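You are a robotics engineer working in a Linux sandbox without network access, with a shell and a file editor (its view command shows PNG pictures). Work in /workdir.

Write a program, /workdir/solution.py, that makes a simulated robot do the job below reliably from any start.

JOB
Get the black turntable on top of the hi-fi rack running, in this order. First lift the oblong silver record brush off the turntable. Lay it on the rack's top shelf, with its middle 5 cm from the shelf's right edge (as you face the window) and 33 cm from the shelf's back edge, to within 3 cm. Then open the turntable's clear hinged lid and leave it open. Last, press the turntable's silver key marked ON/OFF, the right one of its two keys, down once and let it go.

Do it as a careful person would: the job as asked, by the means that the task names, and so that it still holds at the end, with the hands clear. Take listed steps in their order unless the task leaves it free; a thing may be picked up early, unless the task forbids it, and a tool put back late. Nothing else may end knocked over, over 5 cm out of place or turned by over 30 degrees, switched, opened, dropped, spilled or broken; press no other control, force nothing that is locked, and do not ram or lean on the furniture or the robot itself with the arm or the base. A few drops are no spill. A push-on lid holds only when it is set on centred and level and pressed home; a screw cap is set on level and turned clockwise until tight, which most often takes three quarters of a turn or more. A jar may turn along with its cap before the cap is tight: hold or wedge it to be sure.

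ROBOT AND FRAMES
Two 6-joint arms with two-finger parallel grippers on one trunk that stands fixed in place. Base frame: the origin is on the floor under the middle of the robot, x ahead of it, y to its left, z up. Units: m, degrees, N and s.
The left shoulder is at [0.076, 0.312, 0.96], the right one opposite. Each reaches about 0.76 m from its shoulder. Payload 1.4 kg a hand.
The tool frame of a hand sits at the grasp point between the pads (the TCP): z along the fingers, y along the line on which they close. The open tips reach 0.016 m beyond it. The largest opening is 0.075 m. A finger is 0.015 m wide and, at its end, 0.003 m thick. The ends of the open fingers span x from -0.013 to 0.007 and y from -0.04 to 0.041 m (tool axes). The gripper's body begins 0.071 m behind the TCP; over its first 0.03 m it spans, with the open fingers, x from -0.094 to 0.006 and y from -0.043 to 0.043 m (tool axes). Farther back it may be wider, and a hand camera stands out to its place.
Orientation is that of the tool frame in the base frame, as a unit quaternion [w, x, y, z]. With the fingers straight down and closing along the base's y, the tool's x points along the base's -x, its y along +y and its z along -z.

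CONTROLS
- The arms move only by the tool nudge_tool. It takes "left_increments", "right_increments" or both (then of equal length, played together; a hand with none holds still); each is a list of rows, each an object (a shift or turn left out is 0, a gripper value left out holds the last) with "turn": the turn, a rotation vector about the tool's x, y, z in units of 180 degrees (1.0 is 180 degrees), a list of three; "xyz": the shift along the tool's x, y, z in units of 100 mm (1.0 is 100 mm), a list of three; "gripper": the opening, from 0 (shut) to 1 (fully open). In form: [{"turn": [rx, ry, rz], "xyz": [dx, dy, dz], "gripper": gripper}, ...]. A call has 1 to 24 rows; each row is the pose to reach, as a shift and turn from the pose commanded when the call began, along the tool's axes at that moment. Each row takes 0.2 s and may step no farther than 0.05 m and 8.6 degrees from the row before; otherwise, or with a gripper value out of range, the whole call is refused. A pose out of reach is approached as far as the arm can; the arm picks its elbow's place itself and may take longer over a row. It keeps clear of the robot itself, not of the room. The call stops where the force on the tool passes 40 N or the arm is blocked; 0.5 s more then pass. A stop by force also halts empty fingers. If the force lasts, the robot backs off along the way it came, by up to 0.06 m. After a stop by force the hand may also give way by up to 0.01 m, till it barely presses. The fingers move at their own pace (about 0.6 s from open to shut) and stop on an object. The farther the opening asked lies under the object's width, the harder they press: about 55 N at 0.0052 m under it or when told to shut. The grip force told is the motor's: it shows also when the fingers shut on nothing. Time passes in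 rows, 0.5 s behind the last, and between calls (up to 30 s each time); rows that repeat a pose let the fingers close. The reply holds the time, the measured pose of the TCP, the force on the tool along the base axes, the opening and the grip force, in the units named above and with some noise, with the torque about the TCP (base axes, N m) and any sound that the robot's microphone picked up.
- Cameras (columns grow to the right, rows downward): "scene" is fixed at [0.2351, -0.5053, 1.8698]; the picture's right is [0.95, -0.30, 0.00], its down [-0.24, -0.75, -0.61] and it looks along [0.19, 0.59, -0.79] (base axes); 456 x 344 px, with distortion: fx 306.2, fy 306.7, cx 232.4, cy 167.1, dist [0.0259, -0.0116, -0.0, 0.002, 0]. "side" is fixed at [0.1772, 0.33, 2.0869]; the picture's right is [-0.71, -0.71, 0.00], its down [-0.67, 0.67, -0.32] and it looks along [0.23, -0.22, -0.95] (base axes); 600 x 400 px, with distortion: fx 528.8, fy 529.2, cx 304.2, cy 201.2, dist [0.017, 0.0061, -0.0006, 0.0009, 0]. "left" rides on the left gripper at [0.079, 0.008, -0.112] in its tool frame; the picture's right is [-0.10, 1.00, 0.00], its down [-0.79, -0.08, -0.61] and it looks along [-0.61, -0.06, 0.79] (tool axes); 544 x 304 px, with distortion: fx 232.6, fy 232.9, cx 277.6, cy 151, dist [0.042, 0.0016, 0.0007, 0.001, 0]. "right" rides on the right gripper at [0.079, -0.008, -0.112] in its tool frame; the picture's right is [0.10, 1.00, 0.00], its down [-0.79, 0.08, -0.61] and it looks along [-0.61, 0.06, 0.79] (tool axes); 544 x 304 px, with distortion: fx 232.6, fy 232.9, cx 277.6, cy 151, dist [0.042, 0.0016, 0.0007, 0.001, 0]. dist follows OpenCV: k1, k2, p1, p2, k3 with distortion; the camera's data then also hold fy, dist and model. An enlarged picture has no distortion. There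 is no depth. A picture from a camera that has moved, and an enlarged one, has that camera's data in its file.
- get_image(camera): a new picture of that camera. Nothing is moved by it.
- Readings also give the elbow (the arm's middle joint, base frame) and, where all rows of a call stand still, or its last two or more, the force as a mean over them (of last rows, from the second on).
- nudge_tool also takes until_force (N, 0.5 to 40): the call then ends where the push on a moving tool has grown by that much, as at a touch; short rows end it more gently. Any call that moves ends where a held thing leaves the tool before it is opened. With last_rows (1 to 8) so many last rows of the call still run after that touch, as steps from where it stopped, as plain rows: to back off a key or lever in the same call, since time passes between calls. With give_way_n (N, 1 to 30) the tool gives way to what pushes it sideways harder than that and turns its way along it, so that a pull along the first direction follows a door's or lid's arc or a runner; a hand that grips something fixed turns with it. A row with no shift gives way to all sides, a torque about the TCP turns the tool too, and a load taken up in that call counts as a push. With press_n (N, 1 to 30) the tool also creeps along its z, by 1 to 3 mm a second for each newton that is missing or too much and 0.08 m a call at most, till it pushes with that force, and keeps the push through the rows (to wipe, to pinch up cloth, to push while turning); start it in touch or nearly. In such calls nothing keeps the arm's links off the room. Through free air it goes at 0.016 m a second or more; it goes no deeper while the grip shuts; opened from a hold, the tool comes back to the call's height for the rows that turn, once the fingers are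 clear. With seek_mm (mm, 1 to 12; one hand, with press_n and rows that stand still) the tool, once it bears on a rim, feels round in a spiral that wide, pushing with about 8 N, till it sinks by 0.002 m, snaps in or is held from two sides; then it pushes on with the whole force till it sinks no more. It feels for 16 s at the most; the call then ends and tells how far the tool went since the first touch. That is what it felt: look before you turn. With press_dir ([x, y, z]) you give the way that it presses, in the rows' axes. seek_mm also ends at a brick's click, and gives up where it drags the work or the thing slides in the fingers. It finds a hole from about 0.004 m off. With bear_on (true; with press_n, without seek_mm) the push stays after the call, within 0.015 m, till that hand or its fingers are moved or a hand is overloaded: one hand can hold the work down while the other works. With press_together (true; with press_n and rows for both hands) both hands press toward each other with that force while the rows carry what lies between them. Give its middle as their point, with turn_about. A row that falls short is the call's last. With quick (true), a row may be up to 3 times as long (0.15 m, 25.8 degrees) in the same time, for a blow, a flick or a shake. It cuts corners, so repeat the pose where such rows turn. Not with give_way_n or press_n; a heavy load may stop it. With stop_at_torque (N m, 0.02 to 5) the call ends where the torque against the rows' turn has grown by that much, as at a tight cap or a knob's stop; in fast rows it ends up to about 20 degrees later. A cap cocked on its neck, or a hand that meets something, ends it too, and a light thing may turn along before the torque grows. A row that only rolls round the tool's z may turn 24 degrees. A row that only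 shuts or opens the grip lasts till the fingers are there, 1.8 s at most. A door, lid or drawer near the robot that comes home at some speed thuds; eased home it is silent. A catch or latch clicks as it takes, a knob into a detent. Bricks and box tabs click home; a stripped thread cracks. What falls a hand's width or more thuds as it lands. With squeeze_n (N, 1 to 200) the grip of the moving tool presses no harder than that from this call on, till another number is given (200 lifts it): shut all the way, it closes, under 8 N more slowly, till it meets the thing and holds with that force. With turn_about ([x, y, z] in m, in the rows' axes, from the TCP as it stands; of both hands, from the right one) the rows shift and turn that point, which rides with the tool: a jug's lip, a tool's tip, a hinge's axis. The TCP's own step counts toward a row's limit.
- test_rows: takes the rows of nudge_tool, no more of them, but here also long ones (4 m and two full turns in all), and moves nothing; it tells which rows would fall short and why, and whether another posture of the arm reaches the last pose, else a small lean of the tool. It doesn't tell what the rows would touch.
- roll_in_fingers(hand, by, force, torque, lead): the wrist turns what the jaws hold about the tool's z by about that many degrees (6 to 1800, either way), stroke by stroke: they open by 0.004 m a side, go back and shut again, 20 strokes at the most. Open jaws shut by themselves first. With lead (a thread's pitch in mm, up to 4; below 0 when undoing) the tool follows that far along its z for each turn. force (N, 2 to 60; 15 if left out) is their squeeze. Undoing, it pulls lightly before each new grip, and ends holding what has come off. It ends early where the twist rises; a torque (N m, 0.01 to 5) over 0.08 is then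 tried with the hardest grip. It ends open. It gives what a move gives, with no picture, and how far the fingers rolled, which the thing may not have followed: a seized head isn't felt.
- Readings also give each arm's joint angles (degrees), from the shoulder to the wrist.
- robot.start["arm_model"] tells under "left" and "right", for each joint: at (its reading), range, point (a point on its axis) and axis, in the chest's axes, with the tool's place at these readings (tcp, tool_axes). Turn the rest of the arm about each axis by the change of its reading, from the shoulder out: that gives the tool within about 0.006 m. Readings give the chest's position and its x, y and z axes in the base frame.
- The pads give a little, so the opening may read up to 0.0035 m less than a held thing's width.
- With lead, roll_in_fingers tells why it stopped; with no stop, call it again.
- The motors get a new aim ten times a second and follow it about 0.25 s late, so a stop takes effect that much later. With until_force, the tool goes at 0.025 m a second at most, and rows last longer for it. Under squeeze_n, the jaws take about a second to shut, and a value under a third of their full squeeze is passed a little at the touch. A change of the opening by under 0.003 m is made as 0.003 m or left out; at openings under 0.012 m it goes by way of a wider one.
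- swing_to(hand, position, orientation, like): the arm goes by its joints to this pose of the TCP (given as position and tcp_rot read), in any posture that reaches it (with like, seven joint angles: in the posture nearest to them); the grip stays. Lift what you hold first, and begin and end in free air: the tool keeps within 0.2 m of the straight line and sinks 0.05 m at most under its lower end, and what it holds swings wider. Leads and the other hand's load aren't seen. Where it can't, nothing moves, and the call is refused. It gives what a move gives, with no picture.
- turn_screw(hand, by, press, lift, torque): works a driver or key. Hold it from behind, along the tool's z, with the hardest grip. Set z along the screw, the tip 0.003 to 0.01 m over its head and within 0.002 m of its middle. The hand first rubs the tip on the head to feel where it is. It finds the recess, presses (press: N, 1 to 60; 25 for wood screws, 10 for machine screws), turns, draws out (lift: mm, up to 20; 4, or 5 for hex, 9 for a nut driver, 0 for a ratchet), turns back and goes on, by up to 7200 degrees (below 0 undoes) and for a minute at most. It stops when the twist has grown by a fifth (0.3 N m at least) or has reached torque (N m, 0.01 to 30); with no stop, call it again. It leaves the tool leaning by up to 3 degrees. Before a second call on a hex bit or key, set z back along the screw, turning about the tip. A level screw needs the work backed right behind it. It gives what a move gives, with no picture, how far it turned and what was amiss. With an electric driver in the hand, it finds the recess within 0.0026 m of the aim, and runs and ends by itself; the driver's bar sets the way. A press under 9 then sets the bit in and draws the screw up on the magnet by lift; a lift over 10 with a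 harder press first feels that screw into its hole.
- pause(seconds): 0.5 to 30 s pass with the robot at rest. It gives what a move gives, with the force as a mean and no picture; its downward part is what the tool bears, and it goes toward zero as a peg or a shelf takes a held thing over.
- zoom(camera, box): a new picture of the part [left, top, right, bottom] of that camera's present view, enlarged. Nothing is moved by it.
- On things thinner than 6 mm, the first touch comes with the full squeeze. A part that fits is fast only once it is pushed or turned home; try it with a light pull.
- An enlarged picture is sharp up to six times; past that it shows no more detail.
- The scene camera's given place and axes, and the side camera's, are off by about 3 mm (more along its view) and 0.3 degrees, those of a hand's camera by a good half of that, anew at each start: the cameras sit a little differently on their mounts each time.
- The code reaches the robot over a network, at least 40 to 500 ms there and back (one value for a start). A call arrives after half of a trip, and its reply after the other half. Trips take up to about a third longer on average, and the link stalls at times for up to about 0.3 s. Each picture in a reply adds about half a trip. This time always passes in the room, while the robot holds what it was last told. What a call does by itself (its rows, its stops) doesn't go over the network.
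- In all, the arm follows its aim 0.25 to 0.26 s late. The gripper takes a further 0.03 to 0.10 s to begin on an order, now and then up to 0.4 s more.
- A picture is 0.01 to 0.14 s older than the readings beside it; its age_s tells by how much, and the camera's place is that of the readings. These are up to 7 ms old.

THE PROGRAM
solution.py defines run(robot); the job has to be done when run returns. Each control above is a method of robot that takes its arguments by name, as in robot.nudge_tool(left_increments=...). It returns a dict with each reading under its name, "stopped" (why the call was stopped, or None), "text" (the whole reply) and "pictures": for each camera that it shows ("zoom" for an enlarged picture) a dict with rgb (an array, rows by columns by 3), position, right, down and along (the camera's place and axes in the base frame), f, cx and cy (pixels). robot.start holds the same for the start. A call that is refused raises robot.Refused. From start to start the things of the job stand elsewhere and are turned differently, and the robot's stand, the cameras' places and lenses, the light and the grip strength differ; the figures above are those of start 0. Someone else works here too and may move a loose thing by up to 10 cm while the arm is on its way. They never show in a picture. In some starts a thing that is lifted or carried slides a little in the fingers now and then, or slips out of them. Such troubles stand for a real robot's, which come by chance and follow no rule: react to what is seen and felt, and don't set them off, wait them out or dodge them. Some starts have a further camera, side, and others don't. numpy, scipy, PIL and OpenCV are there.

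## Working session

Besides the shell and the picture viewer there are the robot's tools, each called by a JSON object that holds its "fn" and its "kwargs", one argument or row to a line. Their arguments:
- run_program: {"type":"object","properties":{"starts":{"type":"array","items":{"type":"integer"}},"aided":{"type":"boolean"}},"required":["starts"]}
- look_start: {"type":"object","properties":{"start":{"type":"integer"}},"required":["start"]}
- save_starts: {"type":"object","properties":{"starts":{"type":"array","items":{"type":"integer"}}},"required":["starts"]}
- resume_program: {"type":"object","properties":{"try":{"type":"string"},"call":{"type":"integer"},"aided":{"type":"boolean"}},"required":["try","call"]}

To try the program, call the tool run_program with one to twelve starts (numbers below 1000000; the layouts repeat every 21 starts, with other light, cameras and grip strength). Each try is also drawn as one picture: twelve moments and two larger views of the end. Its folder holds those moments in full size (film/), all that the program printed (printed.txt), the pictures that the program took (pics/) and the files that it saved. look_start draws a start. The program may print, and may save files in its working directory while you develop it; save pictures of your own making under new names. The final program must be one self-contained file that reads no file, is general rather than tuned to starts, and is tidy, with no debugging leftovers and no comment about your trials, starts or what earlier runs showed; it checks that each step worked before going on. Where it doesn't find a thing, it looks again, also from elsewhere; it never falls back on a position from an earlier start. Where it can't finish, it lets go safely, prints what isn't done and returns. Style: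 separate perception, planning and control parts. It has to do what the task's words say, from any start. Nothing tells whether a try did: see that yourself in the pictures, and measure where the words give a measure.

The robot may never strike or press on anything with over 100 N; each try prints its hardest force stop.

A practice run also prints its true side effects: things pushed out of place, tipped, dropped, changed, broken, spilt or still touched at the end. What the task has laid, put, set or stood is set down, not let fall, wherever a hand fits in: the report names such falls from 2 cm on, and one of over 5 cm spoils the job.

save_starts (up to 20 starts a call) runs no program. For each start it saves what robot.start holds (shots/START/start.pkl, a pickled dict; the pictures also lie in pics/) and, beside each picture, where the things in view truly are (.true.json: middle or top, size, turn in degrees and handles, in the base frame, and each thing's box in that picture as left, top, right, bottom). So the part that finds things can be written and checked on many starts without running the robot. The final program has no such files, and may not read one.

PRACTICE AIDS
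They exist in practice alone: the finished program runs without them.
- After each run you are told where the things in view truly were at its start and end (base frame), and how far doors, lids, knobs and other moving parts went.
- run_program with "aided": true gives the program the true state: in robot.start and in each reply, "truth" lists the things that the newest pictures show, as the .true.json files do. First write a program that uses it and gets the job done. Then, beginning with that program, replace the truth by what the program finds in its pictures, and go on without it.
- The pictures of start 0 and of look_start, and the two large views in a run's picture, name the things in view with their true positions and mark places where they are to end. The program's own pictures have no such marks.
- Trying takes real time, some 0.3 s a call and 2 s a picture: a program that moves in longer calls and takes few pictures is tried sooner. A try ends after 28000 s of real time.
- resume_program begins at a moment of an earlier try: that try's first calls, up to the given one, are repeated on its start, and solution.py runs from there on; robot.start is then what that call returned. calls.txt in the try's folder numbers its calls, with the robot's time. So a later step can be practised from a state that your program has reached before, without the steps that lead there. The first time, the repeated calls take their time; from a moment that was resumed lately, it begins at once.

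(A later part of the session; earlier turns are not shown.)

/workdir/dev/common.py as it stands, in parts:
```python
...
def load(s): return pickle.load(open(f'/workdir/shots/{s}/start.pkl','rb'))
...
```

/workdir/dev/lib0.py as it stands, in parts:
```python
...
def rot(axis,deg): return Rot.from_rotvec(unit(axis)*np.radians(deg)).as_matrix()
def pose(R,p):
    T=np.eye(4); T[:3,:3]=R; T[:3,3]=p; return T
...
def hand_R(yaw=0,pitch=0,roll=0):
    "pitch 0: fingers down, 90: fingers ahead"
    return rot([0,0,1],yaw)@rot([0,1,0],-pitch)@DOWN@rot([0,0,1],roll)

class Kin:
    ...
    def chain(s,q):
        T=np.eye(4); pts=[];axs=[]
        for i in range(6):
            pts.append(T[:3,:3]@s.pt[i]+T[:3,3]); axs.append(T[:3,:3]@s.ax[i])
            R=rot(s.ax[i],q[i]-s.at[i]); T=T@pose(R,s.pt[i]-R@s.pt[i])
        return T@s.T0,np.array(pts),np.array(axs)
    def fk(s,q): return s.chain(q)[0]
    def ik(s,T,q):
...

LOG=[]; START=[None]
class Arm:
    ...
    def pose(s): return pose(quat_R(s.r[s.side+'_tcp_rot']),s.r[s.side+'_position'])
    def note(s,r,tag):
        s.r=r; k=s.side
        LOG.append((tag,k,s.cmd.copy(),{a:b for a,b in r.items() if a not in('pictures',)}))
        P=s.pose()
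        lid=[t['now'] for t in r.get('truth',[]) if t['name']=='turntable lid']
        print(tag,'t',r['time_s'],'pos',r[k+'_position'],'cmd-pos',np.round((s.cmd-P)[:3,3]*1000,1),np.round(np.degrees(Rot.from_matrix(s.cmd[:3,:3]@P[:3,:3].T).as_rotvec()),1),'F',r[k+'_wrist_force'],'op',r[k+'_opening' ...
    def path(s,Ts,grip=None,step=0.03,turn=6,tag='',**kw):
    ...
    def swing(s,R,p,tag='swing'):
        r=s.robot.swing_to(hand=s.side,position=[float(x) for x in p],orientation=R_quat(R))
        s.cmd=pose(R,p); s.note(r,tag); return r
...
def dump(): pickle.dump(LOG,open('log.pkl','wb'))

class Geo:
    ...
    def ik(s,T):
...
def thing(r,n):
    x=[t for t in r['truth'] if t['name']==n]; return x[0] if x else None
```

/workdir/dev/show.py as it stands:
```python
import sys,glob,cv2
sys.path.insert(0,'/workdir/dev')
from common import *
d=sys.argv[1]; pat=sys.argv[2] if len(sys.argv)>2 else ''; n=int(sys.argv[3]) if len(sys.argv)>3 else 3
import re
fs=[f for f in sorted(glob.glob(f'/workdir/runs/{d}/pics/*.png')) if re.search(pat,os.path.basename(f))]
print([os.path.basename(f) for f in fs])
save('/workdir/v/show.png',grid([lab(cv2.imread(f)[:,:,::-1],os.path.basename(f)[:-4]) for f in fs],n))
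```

{"fn": "resume_program", "kwargs": {
  "try": "006_start0",
  "call": 31,
  "aided": true
}}

```text
start 0: the program ran to its end; ended at 78 s after 23 calls; force stops 2, the hardest at 46 N; side effects: none; picture: runs/007_start0/film.png
truly, at the start (base frame, m): carbon record brush middle [0.485, 0.108, 1.062], turned 0.0 degrees; turntable lid middle [0.571, 0.254, 1.028], turned to -0.0 degrees (shut 0.0, open 75.0); black turntable start key middle [0.415, 0.089, 0.98], slid to -0.0 (shut 0.0, open 0.002); brass weight middle [0.415, 0.436, 0.986], turned -90.0 degrees; fir cone middle [0.451, -0.478, 0.967], turned -96.0 degrees; stylus box lid middle [0.459, 0.537, 0.916], turned to -0.0 degrees (shut 0.0, open 105.0); stylus box middle [0.46, 0.537, 0.899], turned -90.0 degrees; fir cone middle [0.399, -0.605, 0.965], turned 76.0 degrees; right speaker grille middle [0.373, -0.549, 0.639], turned -102.0 degrees; black turntable speed key middle [0.415, 0.129, 0.98], slid to -0.0 (shut 0.0, open 0.002); red ornament middle [0.4, 0.001, 0.649], turned -90.0 degrees; right loudspeaker middle [0.491, -0.574, 0.638], turned -102.0 degrees; record middle [0.59, 0.304, 0.995], turned -90.0 degrees; black turntable platter middle [0.59, 0.304, 0.981], turned to -0.0 degrees (shut 0.0, open 360.0); disc player power key middle [0.398, 0.435, 0.675], slid to -0.0 (shut 0.0, open 0.002); disc player next key middle [0.398, 0.066, 0.701], slid to -0.0 (shut 0.0, open 0.002)
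truly, at the end (base frame, m): carbon record brush middle [0.486, -0.052, 0.904], turned -9.0 degrees; turntable lid middle [0.58, 0.254, 1.058], turned to 8.6 degrees (shut 0.0, open 75.0); black turntable start key middle [0.415, 0.089, 0.98], slid to -0.0 (shut 0.0, open 0.002); fir cone middle [0.451, -0.478, 0.967], turned -96.0 degrees; black turntable speed key middle [0.415, 0.129, 0.98], slid to -0.0 (shut 0.0, open 0.002); brass weight middle [0.415, 0.436, 0.986], turned -90.0 degrees; record middle [0.59, 0.304, 0.995], turned -90.0 degrees; black turntable platter middle [0.59, 0.304, 0.981], turned to -0.0 degrees (shut 0.0, open 360.0); black turntable middle [0.577, 0.254, 0.952], turned -90.0 degrees; fir cone middle [0.399, -0.605, 0.965], turned 76.0 degrees; right speaker grille middle [0.373, -0.549, 0.639], turned -102.0 degrees; black turntable cue lever middle [0.632, 0.074, 0.985], turned to -0.0 degrees (shut 0.0, open 50.0); black turntable arm tube middle [0.686, 0.104, 1.022], turned to -0.1 degrees (shut 0.0, open 14.0); black turntable tonearm middle [0.693, 0.104, 1.016], turned to 0.0 degrees (shut 0.0, open 51.0); right loudspeaker middle [0.491, -0.574, 0.638], turned -102.0 degrees; red ornament middle [0.4, 0.001, 0.649], turned -90.0 degrees
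truly, parts that move: turntable lid turns from 0 (shut) to 75 (open) degrees: -0 at the start, -0 to 8.6 on the way, 8.6 at the end; black turntable start key slides from 0 (shut) to 2 (open) mm: -0 at the start, -0 to -0 on the way, -0 at the end; stylus box lid turns from 0 (shut) to 105 (open) degrees: -0 at the start, -0 to -0 on the way, -0 at the end; black turntable speed key slides from 0 (shut) to 2 (open) mm: -0 at the start, -0 to -0 on the way, -0 at the end; black turntable platter turns from 0 (shut) to 360 (open) degrees: -0 at the start, -0 to -0 on the way, -0 at the end; disc player power key slides from 0 (shut) to 2 (open) mm: -0 at the start, -0 to -0 on the way, -0 at the end; disc player next key slides from 0 (shut) to 2 (open) mm: -0 at the start, -0 to -0 on the way, -0 at the end; black turntable cue lever turns from 0 (shut) to 50 (open) degrees: -0 at the start, -0 to -0 on the way, -0 at the end
in -0.215 t 46.2 pos [0.3599, 0.2248, 1.0228] cmd-pos [-0.7 -0.8 -0. ] [ 0.1 -0.2 -0.2] F [-1.2, -0.5, 3.8] op 0.0 stop None [-0.0] {}
in -0.205 t 47.7 pos [0.3667, 0.2256, 1.0175] cmd-pos [ 2.5 -1.6  5.3] [-0.3 -0.7 -0.4] F [-9.0, 1.1, 1.1] op 0.0 stop None [-0.0] {}
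in -0.195 t 49.0 pos [0.3684, 0.2255, 1.0138] cmd-pos [10.8 -1.5  9. ] [-0.8 -1.4 -0.3] F [-30.3, 0.7, 3.3] op 0.0 stop None [-0.0] {}
in -0.185 t 50.4 pos [0.3663, 0.2262, 1.012] cmd-pos [22.9 -2.2 10.8] [-1.5 -2.3 -0.4] F [-3.1, -1.1, 1.8] op 0.0 stop stopped in row 3 (left hand): the force on the tool passed its limit at 46 N (the readings are from after the stop); the commanded pose is now the measured one [-0.0] {'stops so far': '1, the hardest at 46 N'}
th 2 t 52.9 pos [0.3661, 0.2275, 1.0064] cmd-pos [24.7 -3.5 29.2] [-3.2 -6.8  0.4] F [-2.2, -1.3, 2.4] op 0.0 stop stopped in row 7 (left hand): the force on the tool passed its limit at 40 N (the readings are from after the stop); the commanded pose is now the measured one [-0.0] {'stops so far': '2, the hardest at 46 N'}
      lid -0.0
th 4 t 56.4 pos [0.368, 0.2255, 0.9934] cmd-pos [24.8 -1.5 54.9] [ -3.7 -10.7   2. ] F [-20.1, 2.8, -4.2] op 0.0 stop None [-0.0] {'stops so far': '2, the hardest at 46 N'}
      lid -0.0
th 6 t 58.4 pos [0.3685, 0.2258, 1.0003] cmd-pos [26.7 -1.8 60.6] [ -4.3 -12.1   1.9] F [-17.3, 0.7, -4.1] op 0.0 stop None [-0.0] {'stops so far': '2, the hardest at 46 N'}
      lid -0.0
th 9 t 60.6 pos [0.3687, 0.2263, 1.0138] cmd-pos [31.  -2.3 65.9] [ -4.8 -13.6   2. ] F [-20.4, 0.6, -5.0] op 0.0 stop None [-0.0] {'stops so far': '2, the hardest at 46 N'}
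      lid -0.0
th 12 t 62.8 pos [0.369, 0.2268, 1.0273] cmd-pos [36.2 -2.8 71. ] [ -5.  -15.3   2.4] F [-23.4, 0.4, -5.2] op 0.0 stop None [0.0] {'stops so far': '2, the hardest at 46 N'}
      lid 0.0
th 16 t 65.5 pos [0.3696, 0.2265, 1.0429] cmd-pos [44.3 -2.5 79.6] [ -5.5 -18.    2.9] F [-25.4, 0.2, -5.4] op 0.0 stop None [0.0] {'stops so far': '2, the hardest at 46 N'}
      lid 0.0
th 20 t 68.2 pos [0.3726, 0.2264, 1.0629] cmd-pos [51.8 -2.4 83.1] [ -5.4 -20.    3.6] F [-27.3, 0.2, -6.5] op 0.0 stop None [2.1] {'stops so far': '2, the hardest at 46 N'}
      lid 2.2
back t 72.7 pos [0.3654, 0.223, 1.1672] cmd-pos [-2.1  1.   1. ] [0.4 0.8 0.3] F [0.8, 1.1, -2.9] op 0.0 stop None [8.6] {'stops so far': '2, the hardest at 46 N'}
      lid 8.6
      lid 8.6
```

```bash
cd /workdir; d=$(ls -d runs/* | tail -1); echo $d; cut -c1-200 $d/printed.txt | head -20
```

```text
runs/007_start0
in -0.215 t 46.2 pos [0.3599, 0.2248, 1.0228] cmd-pos [-0.7 -0.8 -0. ] [ 0.1 -0.2 -0.2] F [-1.2, -0.5, 3.8] op 0.0 stop None [-0.0] {}
in -0.205 t 47.7 pos [0.3667, 0.2256, 1.0175] cmd-pos [ 2.5 -1.6  5.3] [-0.3 -0.7 -0.4] F [-9.0, 1.1, 1.1] op 0.0 stop None [-0.0] {}
in -0.195 t 49.0 pos [0.3684, 0.2255, 1.0138] cmd-pos [10.8 -1.5  9. ] [-0.8 -1.4 -0.3] F [-30.3, 0.7, 3.3] op 0.0 stop None [-0.0] {}
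in -0.185 t 50.4 pos [0.3663, 0.2262, 1.012] cmd-pos [22.9 -2.2 10.8] [-1.5 -2.3 -0.4] F [-3.1, -1.1, 1.8] op 0.0 stop stopped in row 3 (left hand): the force on the tool passed its limit at 46 N (the
th 2 t 52.9 pos [0.3661, 0.2275, 1.0064] cmd-pos [24.7 -3.5 29.2] [-3.2 -6.8  0.4] F [-2.2, -1.3, 2.4] op 0.0 stop stopped in row 7 (left hand): the force on the tool passed its limit at 40 N (the rea
      lid -0.0
th 4 t 56.4 pos [0.368, 0.2255, 0.9934] cmd-pos [24.8 -1.5 54.9] [ -3.7 -10.7   2. ] F [-20.1, 2.8, -4.2] op 0.0 stop None [-0.0] {'stops so far': '2, the hardest at 46 N'}
      lid -0.0
th 6 t 58.4 pos [0.3685, 0.2258, 1.0003] cmd-pos [26.7 -1.8 60.6] [ -4.3 -12.1   1.9] F [-17.3, 0.7, -4.1] op 0.0 stop None [-0.0] {'stops so far': '2, the hardest at 46 N'}
      lid -0.0
th 9 t 60.6 pos [0.3687, 0.2263, 1.0138] cmd-pos [31.  -2.3 65.9] [ -4.8 -13.6   2. ] F [-20.4, 0.6, -5.0] op 0.0 stop None [-0.0] {'stops so far': '2, the hardest at 46 N'}
      lid -0.0
th 12 t 62.8 pos [0.369, 0.2268, 1.0273] cmd-pos [36.2 -2.8 71. ] [ -5.  -15.3   2.4] F [-23.4, 0.4, -5.2] op 0.0 stop None [0.0] {'stops so far': '2, the hardest at 46 N'}
      lid 0.0
th 16 t 65.5 pos [0.3696, 0.2265, 1.0429] cmd-pos [44.3 -2.5 79.6] [ -5.5 -18.    2.9] F [-25.4, 0.2, -5.4] op 0.0 stop None [0.0] {'stops so far': '2, the hardest at 46 N'}
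      lid 0.0
th 20 t 68.2 pos [0.3726, 0.2264, 1.0629] cmd-pos [51.8 -2.4 83.1] [ -5.4 -20.    3.6] F [-27.3, 0.2, -6.5] op 0.0 stop None [2.1] {'stops so far': '2, the hardest at 46 N'}
      lid 2.2
back t 72.7 pos [0.3654, 0.223, 1.1672] cmd-pos [-2.1  1.   1. ] [0.4 0.8 0.3] F [0.8, 1.1, -2.9] op 0.0 stop None [8.6] {'stops so far': '2, the hardest at 46 N'}
      lid 8.6
```

```bash
cd /workdir/dev; cat > forces.py <<'E'
import sys
from common import *
from lib0 import *
np.set_printoptions(precision=1,suppress=True,linewidth=170)
d='/workdir/runs/'+sys.argv[1]+'/'
L=pickle.load(open(d+'log.pkl','rb'));S=load(0)
K=np.array([80,80,80,40,10,10.])
for tag,k,cmd,r in L:
    G=Geo(S,k)
    q=np.array(r[k+'_joint angles'])[[0,1,3,4,5,6]]
    T,p,a=G.K.chain(q); tip=T[:3,3]+0.016*T[:3,2]; J=np.vstack([np.cross(a,tip-p).T,a.T])
    dq=G.ik(cmd)[0][0]-q
    tau=-J.T@np.r_[r[k+'_wrist_force'],r[k+'_torque']]
    F=np.linalg.lstsq(J[:3].T,K*np.radians(dq),rcond=None)[0]
    print(tag,'q',q,'dq',dq,'tau',tau,'F',F,'tip',tip*1000)
E
python3 forces.py 007_start0; cd ..; python3 dev/show.py 007_start0 'left' 3
```

```text
in -0.215 q [ 27.8 -42.4 156.3 -12.4 117.6   5.5] dq [ 0.2 -0.3  0.3 -0.3 -0.1 -0.2] tau [-0.2  1.1  1.6  0.7  0.  -0.1] F [-3.5  0.1  0.4] tip [ 375.7  224.7 1020.3]
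in -0.205 q [ 26.6 -39.8 156.4 -14.6 116.5   5.1] dq [-0.2  0.2 -0.6 -0.5 -0.5 -0.2] tau [-0.3  0.9 -0.6 -0.4 -0.2 -0. ] F [ 5.9 -0.5 -0. ] tip [ 382.4  225.6 1014.3]
in -0.195 q [ 26.3 -38.8 156.2 -14.6 116.1   4.8] dq [-1.3  2.3 -1.4 -2.7 -1.5 -0.2] tau [-1.9  2.8 -2.3 -1.5 -0.1 -0.1] F [33.  -1.8 -5.6] tip [ 384.1  225.6 1010.5]
in -0.185 q [ 26.6 -39.  155.8 -12.9 116.6   4.7] dq [-2.9  5.5 -2.1 -6.4 -3.3 -0.3] tau [-0.5  0.5  0.3  0.   0.1  0. ] F [ 73.6  -4.  -15.1] tip [ 381.9  226.4 1008.4]
th 2 q [ 25.5 -37.6 152.6  -6.5 114.6   4.6] dq [-2.   3.5 -1.7 -9.4 -1.5 -0.3] tau [-0.5  0.6  0.7  0.2  0.2 -0. ] F [ 57.4  -4.  -10.8] tip [ 381.2  227.2 1001.9]
th 4 q [ 24.  -34.7 151.2  -4.1 111.4   4.8] dq [-0.7  0.3 -3.1 -8.7  1.5 -0.5] tau [-0.6 -0.6 -5.5 -3.4 -0.1  0. ] F [32.5 -3.6 -0.5] tip [383.2 225.1 987.5]
th 6 q [ 24.  -34.4 148.3  -0.1 111.4   4.8] dq [-1.   0.1 -3.2 -9.9  1.2 -0.6] tau [-1.  -0.6 -4.7 -3.   0.2 -0.1] F [33.9 -3.1  0.4] tip [383.3 225.1 994.4]
th 9 q [ 23.7 -34.1 143.8   5.7 111.2   4.8] dq [ -1.2   0.5  -3.2 -11.9   0.9  -0.7] tau [-1.2 -0.5 -5.4 -3.6  0.3 -0.1] F [40.3 -3.6 -0.1] tip [ 383.4  226.2 1007.7]
th 12 q [ 22.9 -33.4 139.1  11.3 109.9   4.7] dq [ -1.    1.   -3.2 -14.    1.6  -0.7] tau [-1.4 -0.1 -5.6 -4.1  0.4 -0.2] F [46.2 -5.3 -0.5] tip [ 383.8  226.9 1020.8]
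th 16 q [ 22.3 -31.4 132.6  18.6 108.6   4.7] dq [ -1.3   1.3  -3.3 -17.1   2.1  -0.9] tau [-1.7  0.2 -5.8 -4.7  0.6 -0.2] F [52.3 -5.8  0. ] tip [ 384.1  226.2 1035.4]
th 20 q [ 21.2 -29.1 125.5  25.2 106.8   4.7] dq [ -1.2   1.9  -3.  -19.9   2.9  -1.1] tau [-1.8  0.5 -6.2 -5.4  0.7 -0.2] F [57.  -7.2  0.6] tip [ 386.8  226.  1054.9]
back q [ 27.  -38.4 122.8  16.  116.2   4.9] dq [ 0.3  0.1 -1.1  1.8  0.6  0.2] tau [ 0.3 -0.9 -1.3 -0.6 -0.1  0.1] F [-1.4 -0.6  0.9] tip [ 381.4  222.7 1164.2]
['060_left.png']
```

View /workdir/v/show.png

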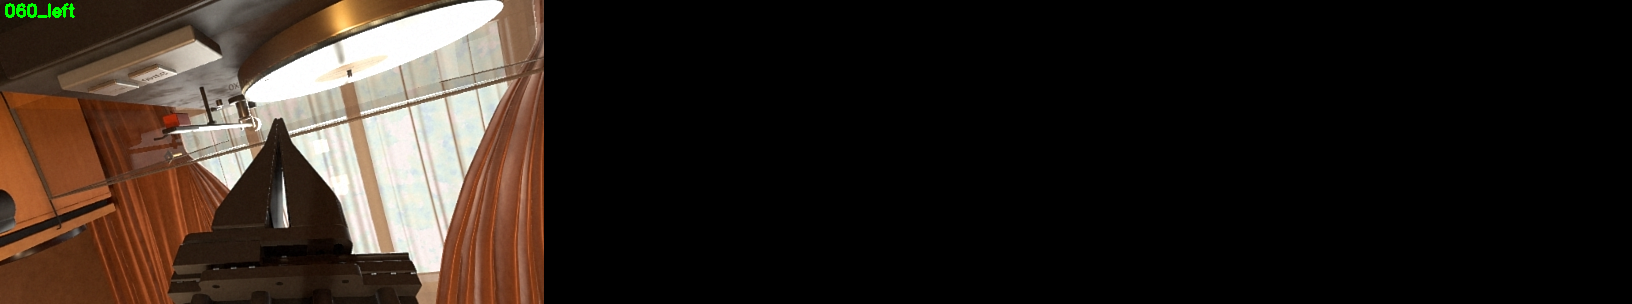

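```bash
cd /workdir/dev; sed -i 's/80,80,80,40,10,10\./80,80,80,10,10,10./' forces.py; python3 forces.py 007_start0 | sed 's/ q \[[^]]*\]//'; python3 forces.py 006_start0 | sed 's/ q \[[^]]*\]//' | grep touch
```

```text
in -0.215 dq [ 0.2 -0.3  0.3 -0.3 -0.1 -0.2] tau [-0.2  1.1  1.6  0.7  0.  -0.1] F [-3.9  0.2  0.4] tip [ 375.7  224.7 1020.3]
in -0.205 dq [-0.2  0.2 -0.6 -0.5 -0.5 -0.2] tau [-0.3  0.9 -0.6 -0.4 -0.2 -0. ] F [ 5.3 -0.3 -0.1] tip [ 382.4  225.6 1014.3]
in -0.195 dq [-1.3  2.3 -1.4 -2.7 -1.5 -0.2] tau [-1.9  2.8 -2.3 -1.5 -0.1 -0.1] F [29.6 -1.2 -5.7] tip [ 384.1  225.6 1010.5]
in -0.185 dq [-2.9  5.5 -2.1 -6.4 -3.3 -0.3] tau [-0.5  0.5  0.3  0.   0.1  0. ] F [ 65.   -2.5 -15.3] tip [ 381.9  226.4 1008.4]
th 2 dq [-2.   3.5 -1.7 -9.4 -1.5 -0.3] tau [-0.5  0.6  0.7  0.2  0.2 -0. ] F [ 42.7  -1.3 -10.1] tip [ 381.2  227.2 1001.9]
th 4 dq [-0.7  0.3 -3.1 -8.7  1.5 -0.5] tau [-0.6 -0.6 -5.5 -3.4 -0.1  0. ] F [18.4 -0.9  1. ] tip [383.2 225.1 987.5]
th 6 dq [-1.   0.1 -3.2 -9.9  1.2 -0.6] tau [-1.  -0.6 -4.7 -3.   0.2 -0.1] F [17.4  0.1  2. ] tip [383.3 225.1 994.4]
th 9 dq [ -1.2   0.5  -3.2 -11.9   0.9  -0.7] tau [-1.2 -0.5 -5.4 -3.6  0.3 -0.1] F [20.3  0.3  1.6] tip [ 383.4  226.2 1007.7]
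th 12 dq [ -1.    1.   -3.2 -14.    1.6  -0.7] tau [-1.4 -0.1 -5.6 -4.1  0.4 -0.2] F [22.6 -0.8  1. ] tip [ 383.8  226.9 1020.8]
th 16 dq [ -1.3   1.3  -3.3 -17.1   2.1  -0.9] tau [-1.7  0.2 -5.8 -4.7  0.6 -0.2] F [24.4 -0.2  1.1] tip [ 384.1  226.2 1035.4]
th 20 dq [ -1.2   1.9  -3.  -19.9   2.9  -1.1] tau [-1.8  0.5 -6.2 -5.4  0.7 -0.2] F [26.1 -0.8  0.4] tip [ 386.8  226.  1054.9]
back dq [ 0.3  0.1 -1.1  1.8  0.6  0.2] tau [ 0.3 -0.9 -1.3 -0.6 -0.1  0.1] F [ 1.  -1.1  1.8] tip [ 381.4  222.7 1164.2]
touch dq [-0.3  1.2 -0.1  0.1 -0.2 -0.1] tau [-0.3  0.6 -0.2 -0.5 -0.   0.1] F [ 3.3 -1.7 -3.2] tip [455.4 -53.5 928.8]
touch dq [-0.2  1.4  0.7 -0.1 -0.3 -0. ] tau [-0.9  2.5  1.9  0.6  0.1 -0.1] F [ 1.9 -0.8 -3.9] tip [458.  -54.6 928.7]
touch dq [-0.2  1.6  1.   0.6 -0.7  0.1] tau [-0.9  2.7  2.   0.7  0.  -0. ] F [ 1.8 -0.7 -4.6] tip [461.3 -56.7 928.5]
touch dq [-0.2  1.9  1.4  0.7 -1.   0.1] tau [-0.6  3.2  2.2  0.6 -0.2  0. ] F [ 1.5 -0.4 -5.5] tip [463.7 -58.2 928.6]
touch dq [-0.3  2.2  1.7  0.9 -1.5  0.1] tau [-0.6  3.7  2.7  0.8 -0.3  0. ] F [ 1.6 -0.2 -6.2] tip [465.5 -59.5 927.3]
touch dq [-0.3  2.5  1.8  1.6 -1.9  0.2] tau [-0.7  4.1  3.2  1.2 -0.3 -0. ] F [ 1.9 -0.5 -7.1] tip [468.3 -61.  927.1]
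touch dq [-0.3  2.9  2.   1.9 -2.3  0.1] tau [-1.2  5.4  4.1  1.4 -0.2 -0. ] F [ 2.2 -0.8 -8.1] tip [470.7 -62.1 927. ]
```

```bash
cd /workdir
cat >> dev/lib0.py <<'E'
KP=np.array([80,80,80,10,10,10.])
def jac(G,q,off):
    T,p,a=G.K.chain(q); tip=T[:3,3]+T[:3,:3]@off
    return np.cross(a,tip-p).T,tip
def push(G,T,F,off=np.array([0,0,0.016])):
    q=G.ik(T)[0][0]; J,_=jac(G,q,off)
    return G.K.fk(q+np.degrees(J.T@np.asarray(F,float)/KP))
def felt(A,off=np.array([0,0,0.016])):
    q=np.array(A.r[A.side+'_joint angles'])[[0,1,3,4,5,6]]; J,tip=jac(A.geo,q,off)
    dq=np.radians(A.geo.ik(A.cmd)[0][0]-q); w=np.array([1,1,1,4,6,6.])
    return tip,np.linalg.lstsq(J.T*w[:,None],KP*dq*w,rcond=None)[0]
def lidpt(th,u,z,v):
    d=rot([0,1,0],th)@np.array([u-0.182,0,z-0.982]); return np.array([0.182+d[0],v,0.982+d[2]])
E
python3 - <<'E'
s=open('dev/lib0.py').read()
s=s.replace("        print(tag,'t',","        if QUIET[0]:\n            tip,F=felt(s); print(tag,'tip',np.round(tip*1000,1),'F',np.round(F,1),'read',r[k+'_wrist_force'],'pitch',round(np.degrees(np.arccos(-P[2,2]))),lid,(r['stopped'] or '')[:70],{a:b for a,b in r.items() if not any(w in a for w in ('left_','right_','chest','truth','pictures','text','stop','time_s','joints allow'))} or ''); return\n        print(tag,'t',")
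s=s.replace("START=[None]","START=[None]; QUIET=[True]")
open('dev/lib0.py','w').write(s)
E
cat > dev/e3.py <<'E'
M=pose(np.eye(3),[0.59,0.304,0])
def run(robot):
    L=Arm(robot,'left')
    def tip(p,x,yaw=0):
        R=hand_R(yaw,p); return M@pose(R,np.array(x)-R@[0,0,0.016])
    v=-0.12
    L.path([tip(88,[-0.225,v,1.0])],step=0.01,tag='pre')
    L.path([push(L.geo,tip(88,[-0.205,v,0.995]),[10,0,0])],step=0.004,tag='in')
    for z in np.arange(1.0,1.06,0.005):
        L.path([push(L.geo,tip(88,[-0.205,v,z]),[10,0,3])],step=0.003,tag='z %.3f'%z)
    robot.get_image(camera='left')
    robot.zoom(camera='left',box=[200,70,360,160])
    dump()
E
cat dev/lib0.py dev/model0.py dev/e3.py > solution.py
```

```text
(no output)
```

{"fn": "resume_program", "kwargs": {
  "try": "006_start0",
  "call": 31,
  "aided": true
}}

```text
start 0: the program ran to its end; ended at 68 s after 17 calls; force stops 0; side effects: turntable lid is still touched; picture: runs/008_start0/film.png
truly, at the start (base frame, m): carbon record brush middle [0.485, 0.108, 1.062], turned 0.0 degrees; turntable lid middle [0.571, 0.254, 1.028], turned to -0.0 degrees (shut 0.0, open 75.0); black turntable start key middle [0.415, 0.089, 0.98], slid to -0.0 (shut 0.0, open 0.002); brass weight middle [0.415, 0.436, 0.986], turned -90.0 degrees; fir cone middle [0.451, -0.478, 0.967], turned -96.0 degrees; stylus box lid middle [0.459, 0.537, 0.916], turned to -0.0 degrees (shut 0.0, open 105.0); stylus box middle [0.46, 0.537, 0.899], turned -90.0 degrees; fir cone middle [0.399, -0.605, 0.965], turned 76.0 degrees; right speaker grille middle [0.373, -0.549, 0.639], turned -102.0 degrees; black turntable speed key middle [0.415, 0.129, 0.98], slid to -0.0 (shut 0.0, open 0.002); red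 ornament middle [0.4, 0.001, 0.649], turned -90.0 degrees; right loudspeaker middle [0.491, -0.574, 0.638], turned -102.0 degrees; record middle [0.59, 0.304, 0.995], turned -90.0 degrees; black turntable platter middle [0.59, 0.304, 0.981], turned to -0.0 degrees (shut 0.0, open 360.0); disc player power key middle [0.398, 0.435, 0.675], slid to -0.0 (shut 0.0, open 0.002); disc player next key middle [0.398, 0.066, 0.701], slid to -0.0 (shut 0.0, open 0.002)
truly, at the end (base frame, m): carbon record brush middle [0.486, -0.052, 0.904], turned -9.0 degrees; turntable lid middle [0.576, 0.254, 1.047], turned to 5.4 degrees (shut 0.0, open 75.0); black turntable start key middle [0.415, 0.089, 0.98], slid to -0.0 (shut 0.0, open 0.002); black turntable speed key middle [0.415, 0.129, 0.98], slid to -0.0 (shut 0.0, open 0.002); fir cone middle [0.451, -0.478, 0.967], turned -96.0 degrees; black turntable middle [0.577, 0.254, 0.952], turned -90.0 degrees; record middle [0.59, 0.304, 0.995], turned -90.0 degrees; black turntable platter middle [0.59, 0.304, 0.981], turned to -0.0 degrees (shut 0.0, open 360.0); brass weight middle [0.415, 0.436, 0.986], turned -90.0 degrees; black turntable cue lever middle [0.632, 0.074, 0.985], turned to -0.0 degrees (shut 0.0, open 50.0); fir cone middle [0.399, -0.605, 0.965], turned 76.0 degrees; black turntable arm tube middle [0.686, 0.104, 1.022], turned to -0.1 degrees (shut 0.0, open 14.0); black turntable tonearm middle [0.693, 0.104, 1.016], turned to 0.0 degrees (shut 0.0, open 51.0); right speaker grille middle [0.373, -0.549, 0.639], turned -102.0 degrees; right loudspeaker middle [0.491, -0.574, 0.638], turned -102.0 degrees; red ornament middle [0.4, 0.001, 0.649], turned -90.0 degrees
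truly, parts that move: turntable lid turns from 0 (shut) to 75 (open) degrees: -0 at the start, -0 to 5.4 on the way, 5.4 at the end; black turntable start key slides from 0 (shut) to 2 (open) mm: -0 at the start, -0 to -0 on the way, -0 at the end; stylus box lid turns from 0 (shut) to 105 (open) degrees: -0 at the start, -0 to -0 on the way, -0 at the end; black turntable speed key slides from 0 (shut) to 2 (open) mm: -0 at the start, -0 to -0 on the way, -0 at the end; black turntable platter turns from 0 (shut) to 360 (open) degrees: -0 at the start, -0 to -0 on the way, -0 at the end; disc player power key slides from 0 (shut) to 2 (open) mm: -0 at the start, -0 to -0 on the way, -0 at the end; disc player next key slides from 0 (shut) to 2 (open) mm: -0 at the start, -0 to -0 on the way, -0 at the end; black turntable cue lever turns from 0 (shut) to 50 (open) degrees: -0 at the start, -0 to -0 on the way, -0 at the end
pre tip [ 367.6  184.9 1001. ] F [-9.   0.5  1.6] read [0.1, 0.8, 3.2] pitch 88 [-0.0]  
in tip [ 384.1  187.7 1001.1] F [17.4 -1.2 -2.3] read [-25.1, 2.3, 2.5] pitch 90 [-0.0]  
z 1.000 tip [ 383.9  187.8 1001.9] F [16.2 -1.3  0.7] read [-19.6, -0.9, -3.4] pitch 89 [0.0]  
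z 1.005 tip [ 383.8  187.7 1002.6] F [13.8 -1.1  1.6] read [-14.2, -1.7, -7.7] pitch 89 [0.0]  
z 1.010 tip [ 383.5  187.6 1002.4] F [11.5 -1.   2.4] read [-13.8, -0.9, -6.7] pitch 88 [0.0]  
z 1.015 tip [ 383.5  187.8 1003.1] F [ 8.4 -0.8  3.5] read [-12.6, -2.4, -7.4] pitch 87 [0.0]  
z 1.020 tip [ 383.2  188.2 1004.2] F [ 7.  -0.7  4.3] read [-9.9, -1.2, -9.0] pitch 86 [0.2]  
z 1.025 tip [ 383.7  187.8 1008.9] F [ 5.2 -0.6  4.7] read [-11.1, -1.5, -8.4] pitch 86 [0.9]  
z 1.030 tip [ 384.   188.  1013.4] F [ 3.9 -0.6  5. ] read [-11.8, 0.1, -7.0] pitch 86 [1.5]  
z 1.035 tip [ 384.7  188.2 1020.6] F [ 3.6 -0.6  4.8] read [-11.2, -0.4, -6.8] pitch 87 [2.7]  
z 1.040 tip [ 385.6  188.2 1029. ] F [ 2.9 -0.5  4.6] read [-10.5, -0.2, -7.0] pitch 87 [3.8]  
z 1.045 tip [ 385.7  188.2 1031.9] F [ 1.5 -0.4  5. ] read [-8.9, -0.6, -7.8] pitch 87 [4.3]  
z 1.050 tip [ 386.   188.3 1036.8] F [ 1.  -0.5  5. ] read [-5.2, -0.2, -7.5] pitch 87 [4.7]  
z 1.055 tip [ 386.7  187.7 1045.4] F [ 0.9 -0.4  4.6] read [-4.7, 0.3, -6.2] pitch 87 [5.1]  
z 1.060 tip [ 387.4  187.7 1051.2] F [-0.3 -0.2  4.8] read [-6.5, -1.0, -7.1] pitch 88 [5.4]
```

```bash
cd /workdir
cat > dev/e3.py <<'E'
M=pose(np.eye(3),[0.59,0.304,0])
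def run(robot):
    L=Arm(robot,'left')
    def tip(p,x,yaw=0):
        R=hand_R(yaw,p); return M@pose(R,np.array(x)-R@[0,0,0.016])
    v=-0.12; th=0
    for rel in (75,80,85,95,105,115,125):
        p=rel-th
        L.path([tip(p,lidpt(th,-0.24,0.995,v))],step=0.02,tag='back')
        T=tip(p,lidpt(th,-0.22,0.995,v)); L.swing(T[:3,:3],T[:3,3],tag='rel %d'%rel)
        L.path([tip(p,lidpt(th,-0.21,0.995,v))],step=0.003,tag='  in',press_n=8)
        L.path([tip(p+8,lidpt(th+7,-0.21,0.995,v))],step=0.004,tag='  up',press_n=8)
        th=thing(L.r,'turntable lid')['now']
        L.cmd=L.pose(); L.path([L.cmd@pose(np.eye(3),[0.02,0,-0.04])],tag='  off',step=0.01)
        th=thing(L.r,'turntable lid')['now']
    dump()
E
cat dev/lib0.py dev/model0.py dev/e3.py > solution.py
```

```text
(no output)
```

{"fn": "resume_program", "kwargs": {
  "try": "006_start0",
  "call": 31,
  "aided": true
}}

```text
start 0: the program crashed; ended at 84 s after 22 calls; force stops 0; side effects: none; picture: runs/009_start0/film.png
truly, at the start (base frame, m): carbon record brush middle [0.485, 0.108, 1.062], turned 0.0 degrees; turntable lid middle [0.571, 0.254, 1.028], turned to -0.0 degrees (shut 0.0, open 75.0); black turntable start key middle [0.415, 0.089, 0.98], slid to -0.0 (shut 0.0, open 0.002); brass weight middle [0.415, 0.436, 0.986], turned -90.0 degrees; fir cone middle [0.451, -0.478, 0.967], turned -96.0 degrees; stylus box lid middle [0.459, 0.537, 0.916], turned to -0.0 degrees (shut 0.0, open 105.0); stylus box middle [0.46, 0.537, 0.899], turned -90.0 degrees; fir cone middle [0.399, -0.605, 0.965], turned 76.0 degrees; right speaker grille middle [0.373, -0.549, 0.639], turned -102.0 degrees; black turntable speed key middle [0.415, 0.129, 0.98],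 slid to -0.0 (shut 0.0, open 0.002); red ornament middle [0.4, 0.001, 0.649], turned -90.0 degrees; right loudspeaker middle [0.491, -0.574, 0.638], turned -102.0 degrees; record middle [0.59, 0.304, 0.995], turned -90.0 degrees; black turntable platter middle [0.59, 0.304, 0.981], turned to -0.0 degrees (shut 0.0, open 360.0); disc player power key middle [0.398, 0.435, 0.675], slid to -0.0 (shut 0.0, open 0.002); disc player next key middle [0.398, 0.066, 0.701], slid to -0.0 (shut 0.0, open 0.002)
truly, at the end (base frame, m): carbon record brush middle [0.486, -0.052, 0.904], turned -9.0 degrees; turntable lid middle [0.572, 0.254, 1.03], turned to 0.6 degrees (shut 0.0, open 75.0); black turntable start key middle [0.415, 0.089, 0.98], slid to -0.0 (shut 0.0, open 0.002); black turntable speed key middle [0.415, 0.129, 0.98], slid to -0.0 (shut 0.0, open 0.002); fir cone middle [0.451, -0.478, 0.967], turned -96.0 degrees; black turntable middle [0.577, 0.254, 0.952], turned -90.0 degrees; brass weight middle [0.415, 0.436, 0.986], turned -90.0 degrees; record middle [0.59, 0.304, 0.995], turned -90.0 degrees; black turntable platter middle [0.59, 0.304, 0.981], turned to 0.0 degrees (shut 0.0, open 360.0); black turntable cue lever middle [0.632, 0.074, 0.985], turned to -0.0 degrees (shut 0.0, open 50.0); fir cone middle [0.399, -0.605, 0.965], turned 76.0 degrees; black turntable arm tube middle [0.686, 0.104, 1.022], turned to -0.1 degrees (shut 0.0, open 14.0); black turntable tonearm middle [0.693, 0.104, 1.016], turned to 0.0 degrees (shut 0.0, open 51.0); right speaker grille middle [0.373, -0.549, 0.639], turned -102.0 degrees; stylus box lid middle [0.459, 0.537, 0.916], turned to -0.0 degrees (shut 0.0, open 105.0); right loudspeaker middle [0.491,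 -0.574, 0.638], turned -102.0 degrees
truly, parts that move: turntable lid turns from 0 (shut) to 75 (open) degrees: -0 at the start, -0 to 0.6 on the way, 0.6 at the end; black turntable start key slides from 0 (shut) to 2 (open) mm: -0 at the start, -0 to -0 on the way, -0 at the end; stylus box lid turns from 0 (shut) to 105 (open) degrees: -0 at the start, -0 to -0 on the way, -0 at the end; black turntable speed key slides from 0 (shut) to 2 (open) mm: -0 at the start, -0 to -0 on the way, -0 at the end; black turntable platter turns from 0 (shut) to 360 (open) degrees: -0 at the start, -0 to -0 on the way, 0 at the end; disc player power key slides from 0 (shut) to 2 (open) mm: -0 at the start, -0 to -0 on the way, -0 at the end; disc player next key slides from 0 (shut) to 2 (open) mm: -0 at the start, -0 to -0 on the way, -0 at the end; black turntable cue lever turns from 0 (shut) to 50 (open) degrees: -0 at the start, -0 to -0 on the way, -0 at the end
in tip [382.5 184.6 987.8] F [-14.7   1.    5.4] read [-14.0, 0.6, 0.5] pitch 79 [-0.0]  
  up tip [382.8 185.9 990. ] F [-31.    2.5  16.4] read [-12.6, 0.4, -3.9] pitch 79 [0.0]  
  off tip [ 358.4  183.  1023.5] F [-30.6   0.1  -2.4] read [2.7, -1.2, 2.4] pitch 88 [0.1]  
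back tip [ 365.7  179.6 1043.9] F [-26.   -0.6  -5.8] read [-0.3, 2.7, 0.5] pitch 94 [0.1]  
rel 85 tip [369.2 184.1 996.4] F [ 3.7 -0.4 -1. ] read [-4.7, 0.9, -1.6] pitch 85 [0.1]  
  in tip [383.1 184.9 989.5] F [-15.2   0.7   4.3] read [-20.2, 3.4, 3.2] pitch 84 [-0.0]  
  up tip [382.9 186.6 991.1] F [-24.5   1.5  12.4] read [-11.5, 1.4, -1.5] pitch 84 [0.0]  
  off tip [ 359.1  182.6 1020.9] F [-34.1   0.3  -4.1] read [2.9, -2.9, 1.5] pitch 92 [0.2]  
  !! IK back -0.2 0.4183
back tip [ 363.7  180.3 1046.2] F [-23.5  -1.3  -9.4] read [0.1, 1.7, 2.0] pitch 103 [0.2]  
rel 95 tip [ 370.3  182.9 1000.9] F [ 0.6 -0.2 -0.5] read [-3.6, 0.7, 2.1] pitch 95 [0.2]  
  in tip [382.9 185.1 992.1] F [-8.3  0.4  1.3] read [-22.1, -0.4, 3.1] pitch 94 [-0.0]  
  up tip [382.7 184.8 994. ] F [-4.2  1.   6.9] read [-15.0, 0.1, -8.0] pitch 94 [0.0]  
  !! IK   off -4.5 0.4211
  off tip [ 367.8  183.  1024.1] F [-43.9   1.4  -7.4] read [1.8, 1.4, 1.9] pitch 103 [0.6]  {'left hand out of reach, approached as far as the arm can': 'row 5 (row 5: joint 3, 4 at its end (1 is at the shoulder); short by 0.01 m and 0.0 degrees)'}
  !! IK back -31.2 0.4497
back tip [ 367.5  183.7 1025.7] F [-37.6   4.5   7. ] read [1.3, -2.8, -3.4] pitch 103 [0.6]  {'left hand out of reach, approached as far as the arm can': 'row 1 (row 1: joint 3, 4 at its end (1 is at the shoulder); short by 0.01 m and 5.0 degrees)'}
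Traceback (most recent call last):
  File "solution.py", line 148, in run
    T=tip(p,lidpt(th,-0.22,0.995,v)); L.swing(T[:3,:3],T[:3,3],tag='rel %d'%rel)
                                      ~~~~~~~^^^^^^^^^^^^^^^^^^^^^^^^^^^^^^^^^^^
  File "solution.py", line 89, in swing
    r=s.robot.swing_to(hand=s.side,position=[float(x) for x in p],orientation=R_quat(R))
Refused: it found no way there; nothing moved
```

```bash
cd /workdir; d=$(ls -d runs/* | tail -1); echo $d; cut -c1-250 $d/printed.txt | grep -v '^back' | head -16
```

```text
runs/009_start0
rel 75 tip [367.2 186.2 988.6] F [ 1.3 -0.4  0.1] read [-3.3, 1.0, -0.1] pitch 74 [-0.0]  
  in tip [382.5 185.4 987.7] F [-12.4   0.6   5.4] read [-14.6, 0.3, 3.2] pitch 74 [-0.0]  
  up tip [382.5 186.8 988.5] F [-31.3   2.7  19. ] read [-12.2, -0.4, -3.8] pitch 74 [0.0]  
  off tip [ 359.9  184.1 1023.8] F [-27.9   0.1  -0.7] read [2.9, -0.6, 1.8] pitch 83 [0.1]  
rel 80 tip [369.1 184.1 994.3] F [ 1.4 -0.2 -0.5] read [-1.2, 1.6, -0.1] pitch 80 [0.1]  
  in tip [382.5 184.6 987.8] F [-14.7   1.    5.4] read [-14.0, 0.6, 0.5] pitch 79 [-0.0]  
  up tip [382.8 185.9 990. ] F [-31.    2.5  16.4] read [-12.6, 0.4, -3.9] pitch 79 [0.0]  
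  off tip [ 358.4  183.  1023.5] F [-30.6   0.1  -2.4] read [2.7, -1.2, 2.4] pitch 88 [0.1]  
rel 85 tip [369.2 184.1 996.4] F [ 3.7 -0.4 -1. ] read [-4.7, 0.9, -1.6] pitch 85 [0.1]  
  in tip [383.1 184.9 989.5] F [-15.2   0.7   4.3] read [-20.2, 3.4, 3.2] pitch 84 [-0.0]  
  up tip [382.9 186.6 991.1] F [-24.5   1.5  12.4] read [-11.5, 1.4, -1.5] pitch 84 [0.0]  
  off tip [ 359.1  182.6 1020.9] F [-34.1   0.3  -4.1] read [2.9, -2.9, 1.5] pitch 92 [0.2]  
  !! IK back -0.2 0.4183
rel 95 tip [ 370.3  182.9 1000.9] F [ 0.6 -0.2 -0.5] read [-3.6, 0.7, 2.1] pitch 95 [0.2]  
  in tip [382.9 185.1 992.1] F [-8.3  0.4  1.3] read [-22.1, -0.4, 3.1] pitch 94 [-0.0]  
  up tip [382.7 184.8 994. ] F [-4.2  1.   6.9] read [-15.0, 0.1, -8.0] pitch 94 [0.0]  
```

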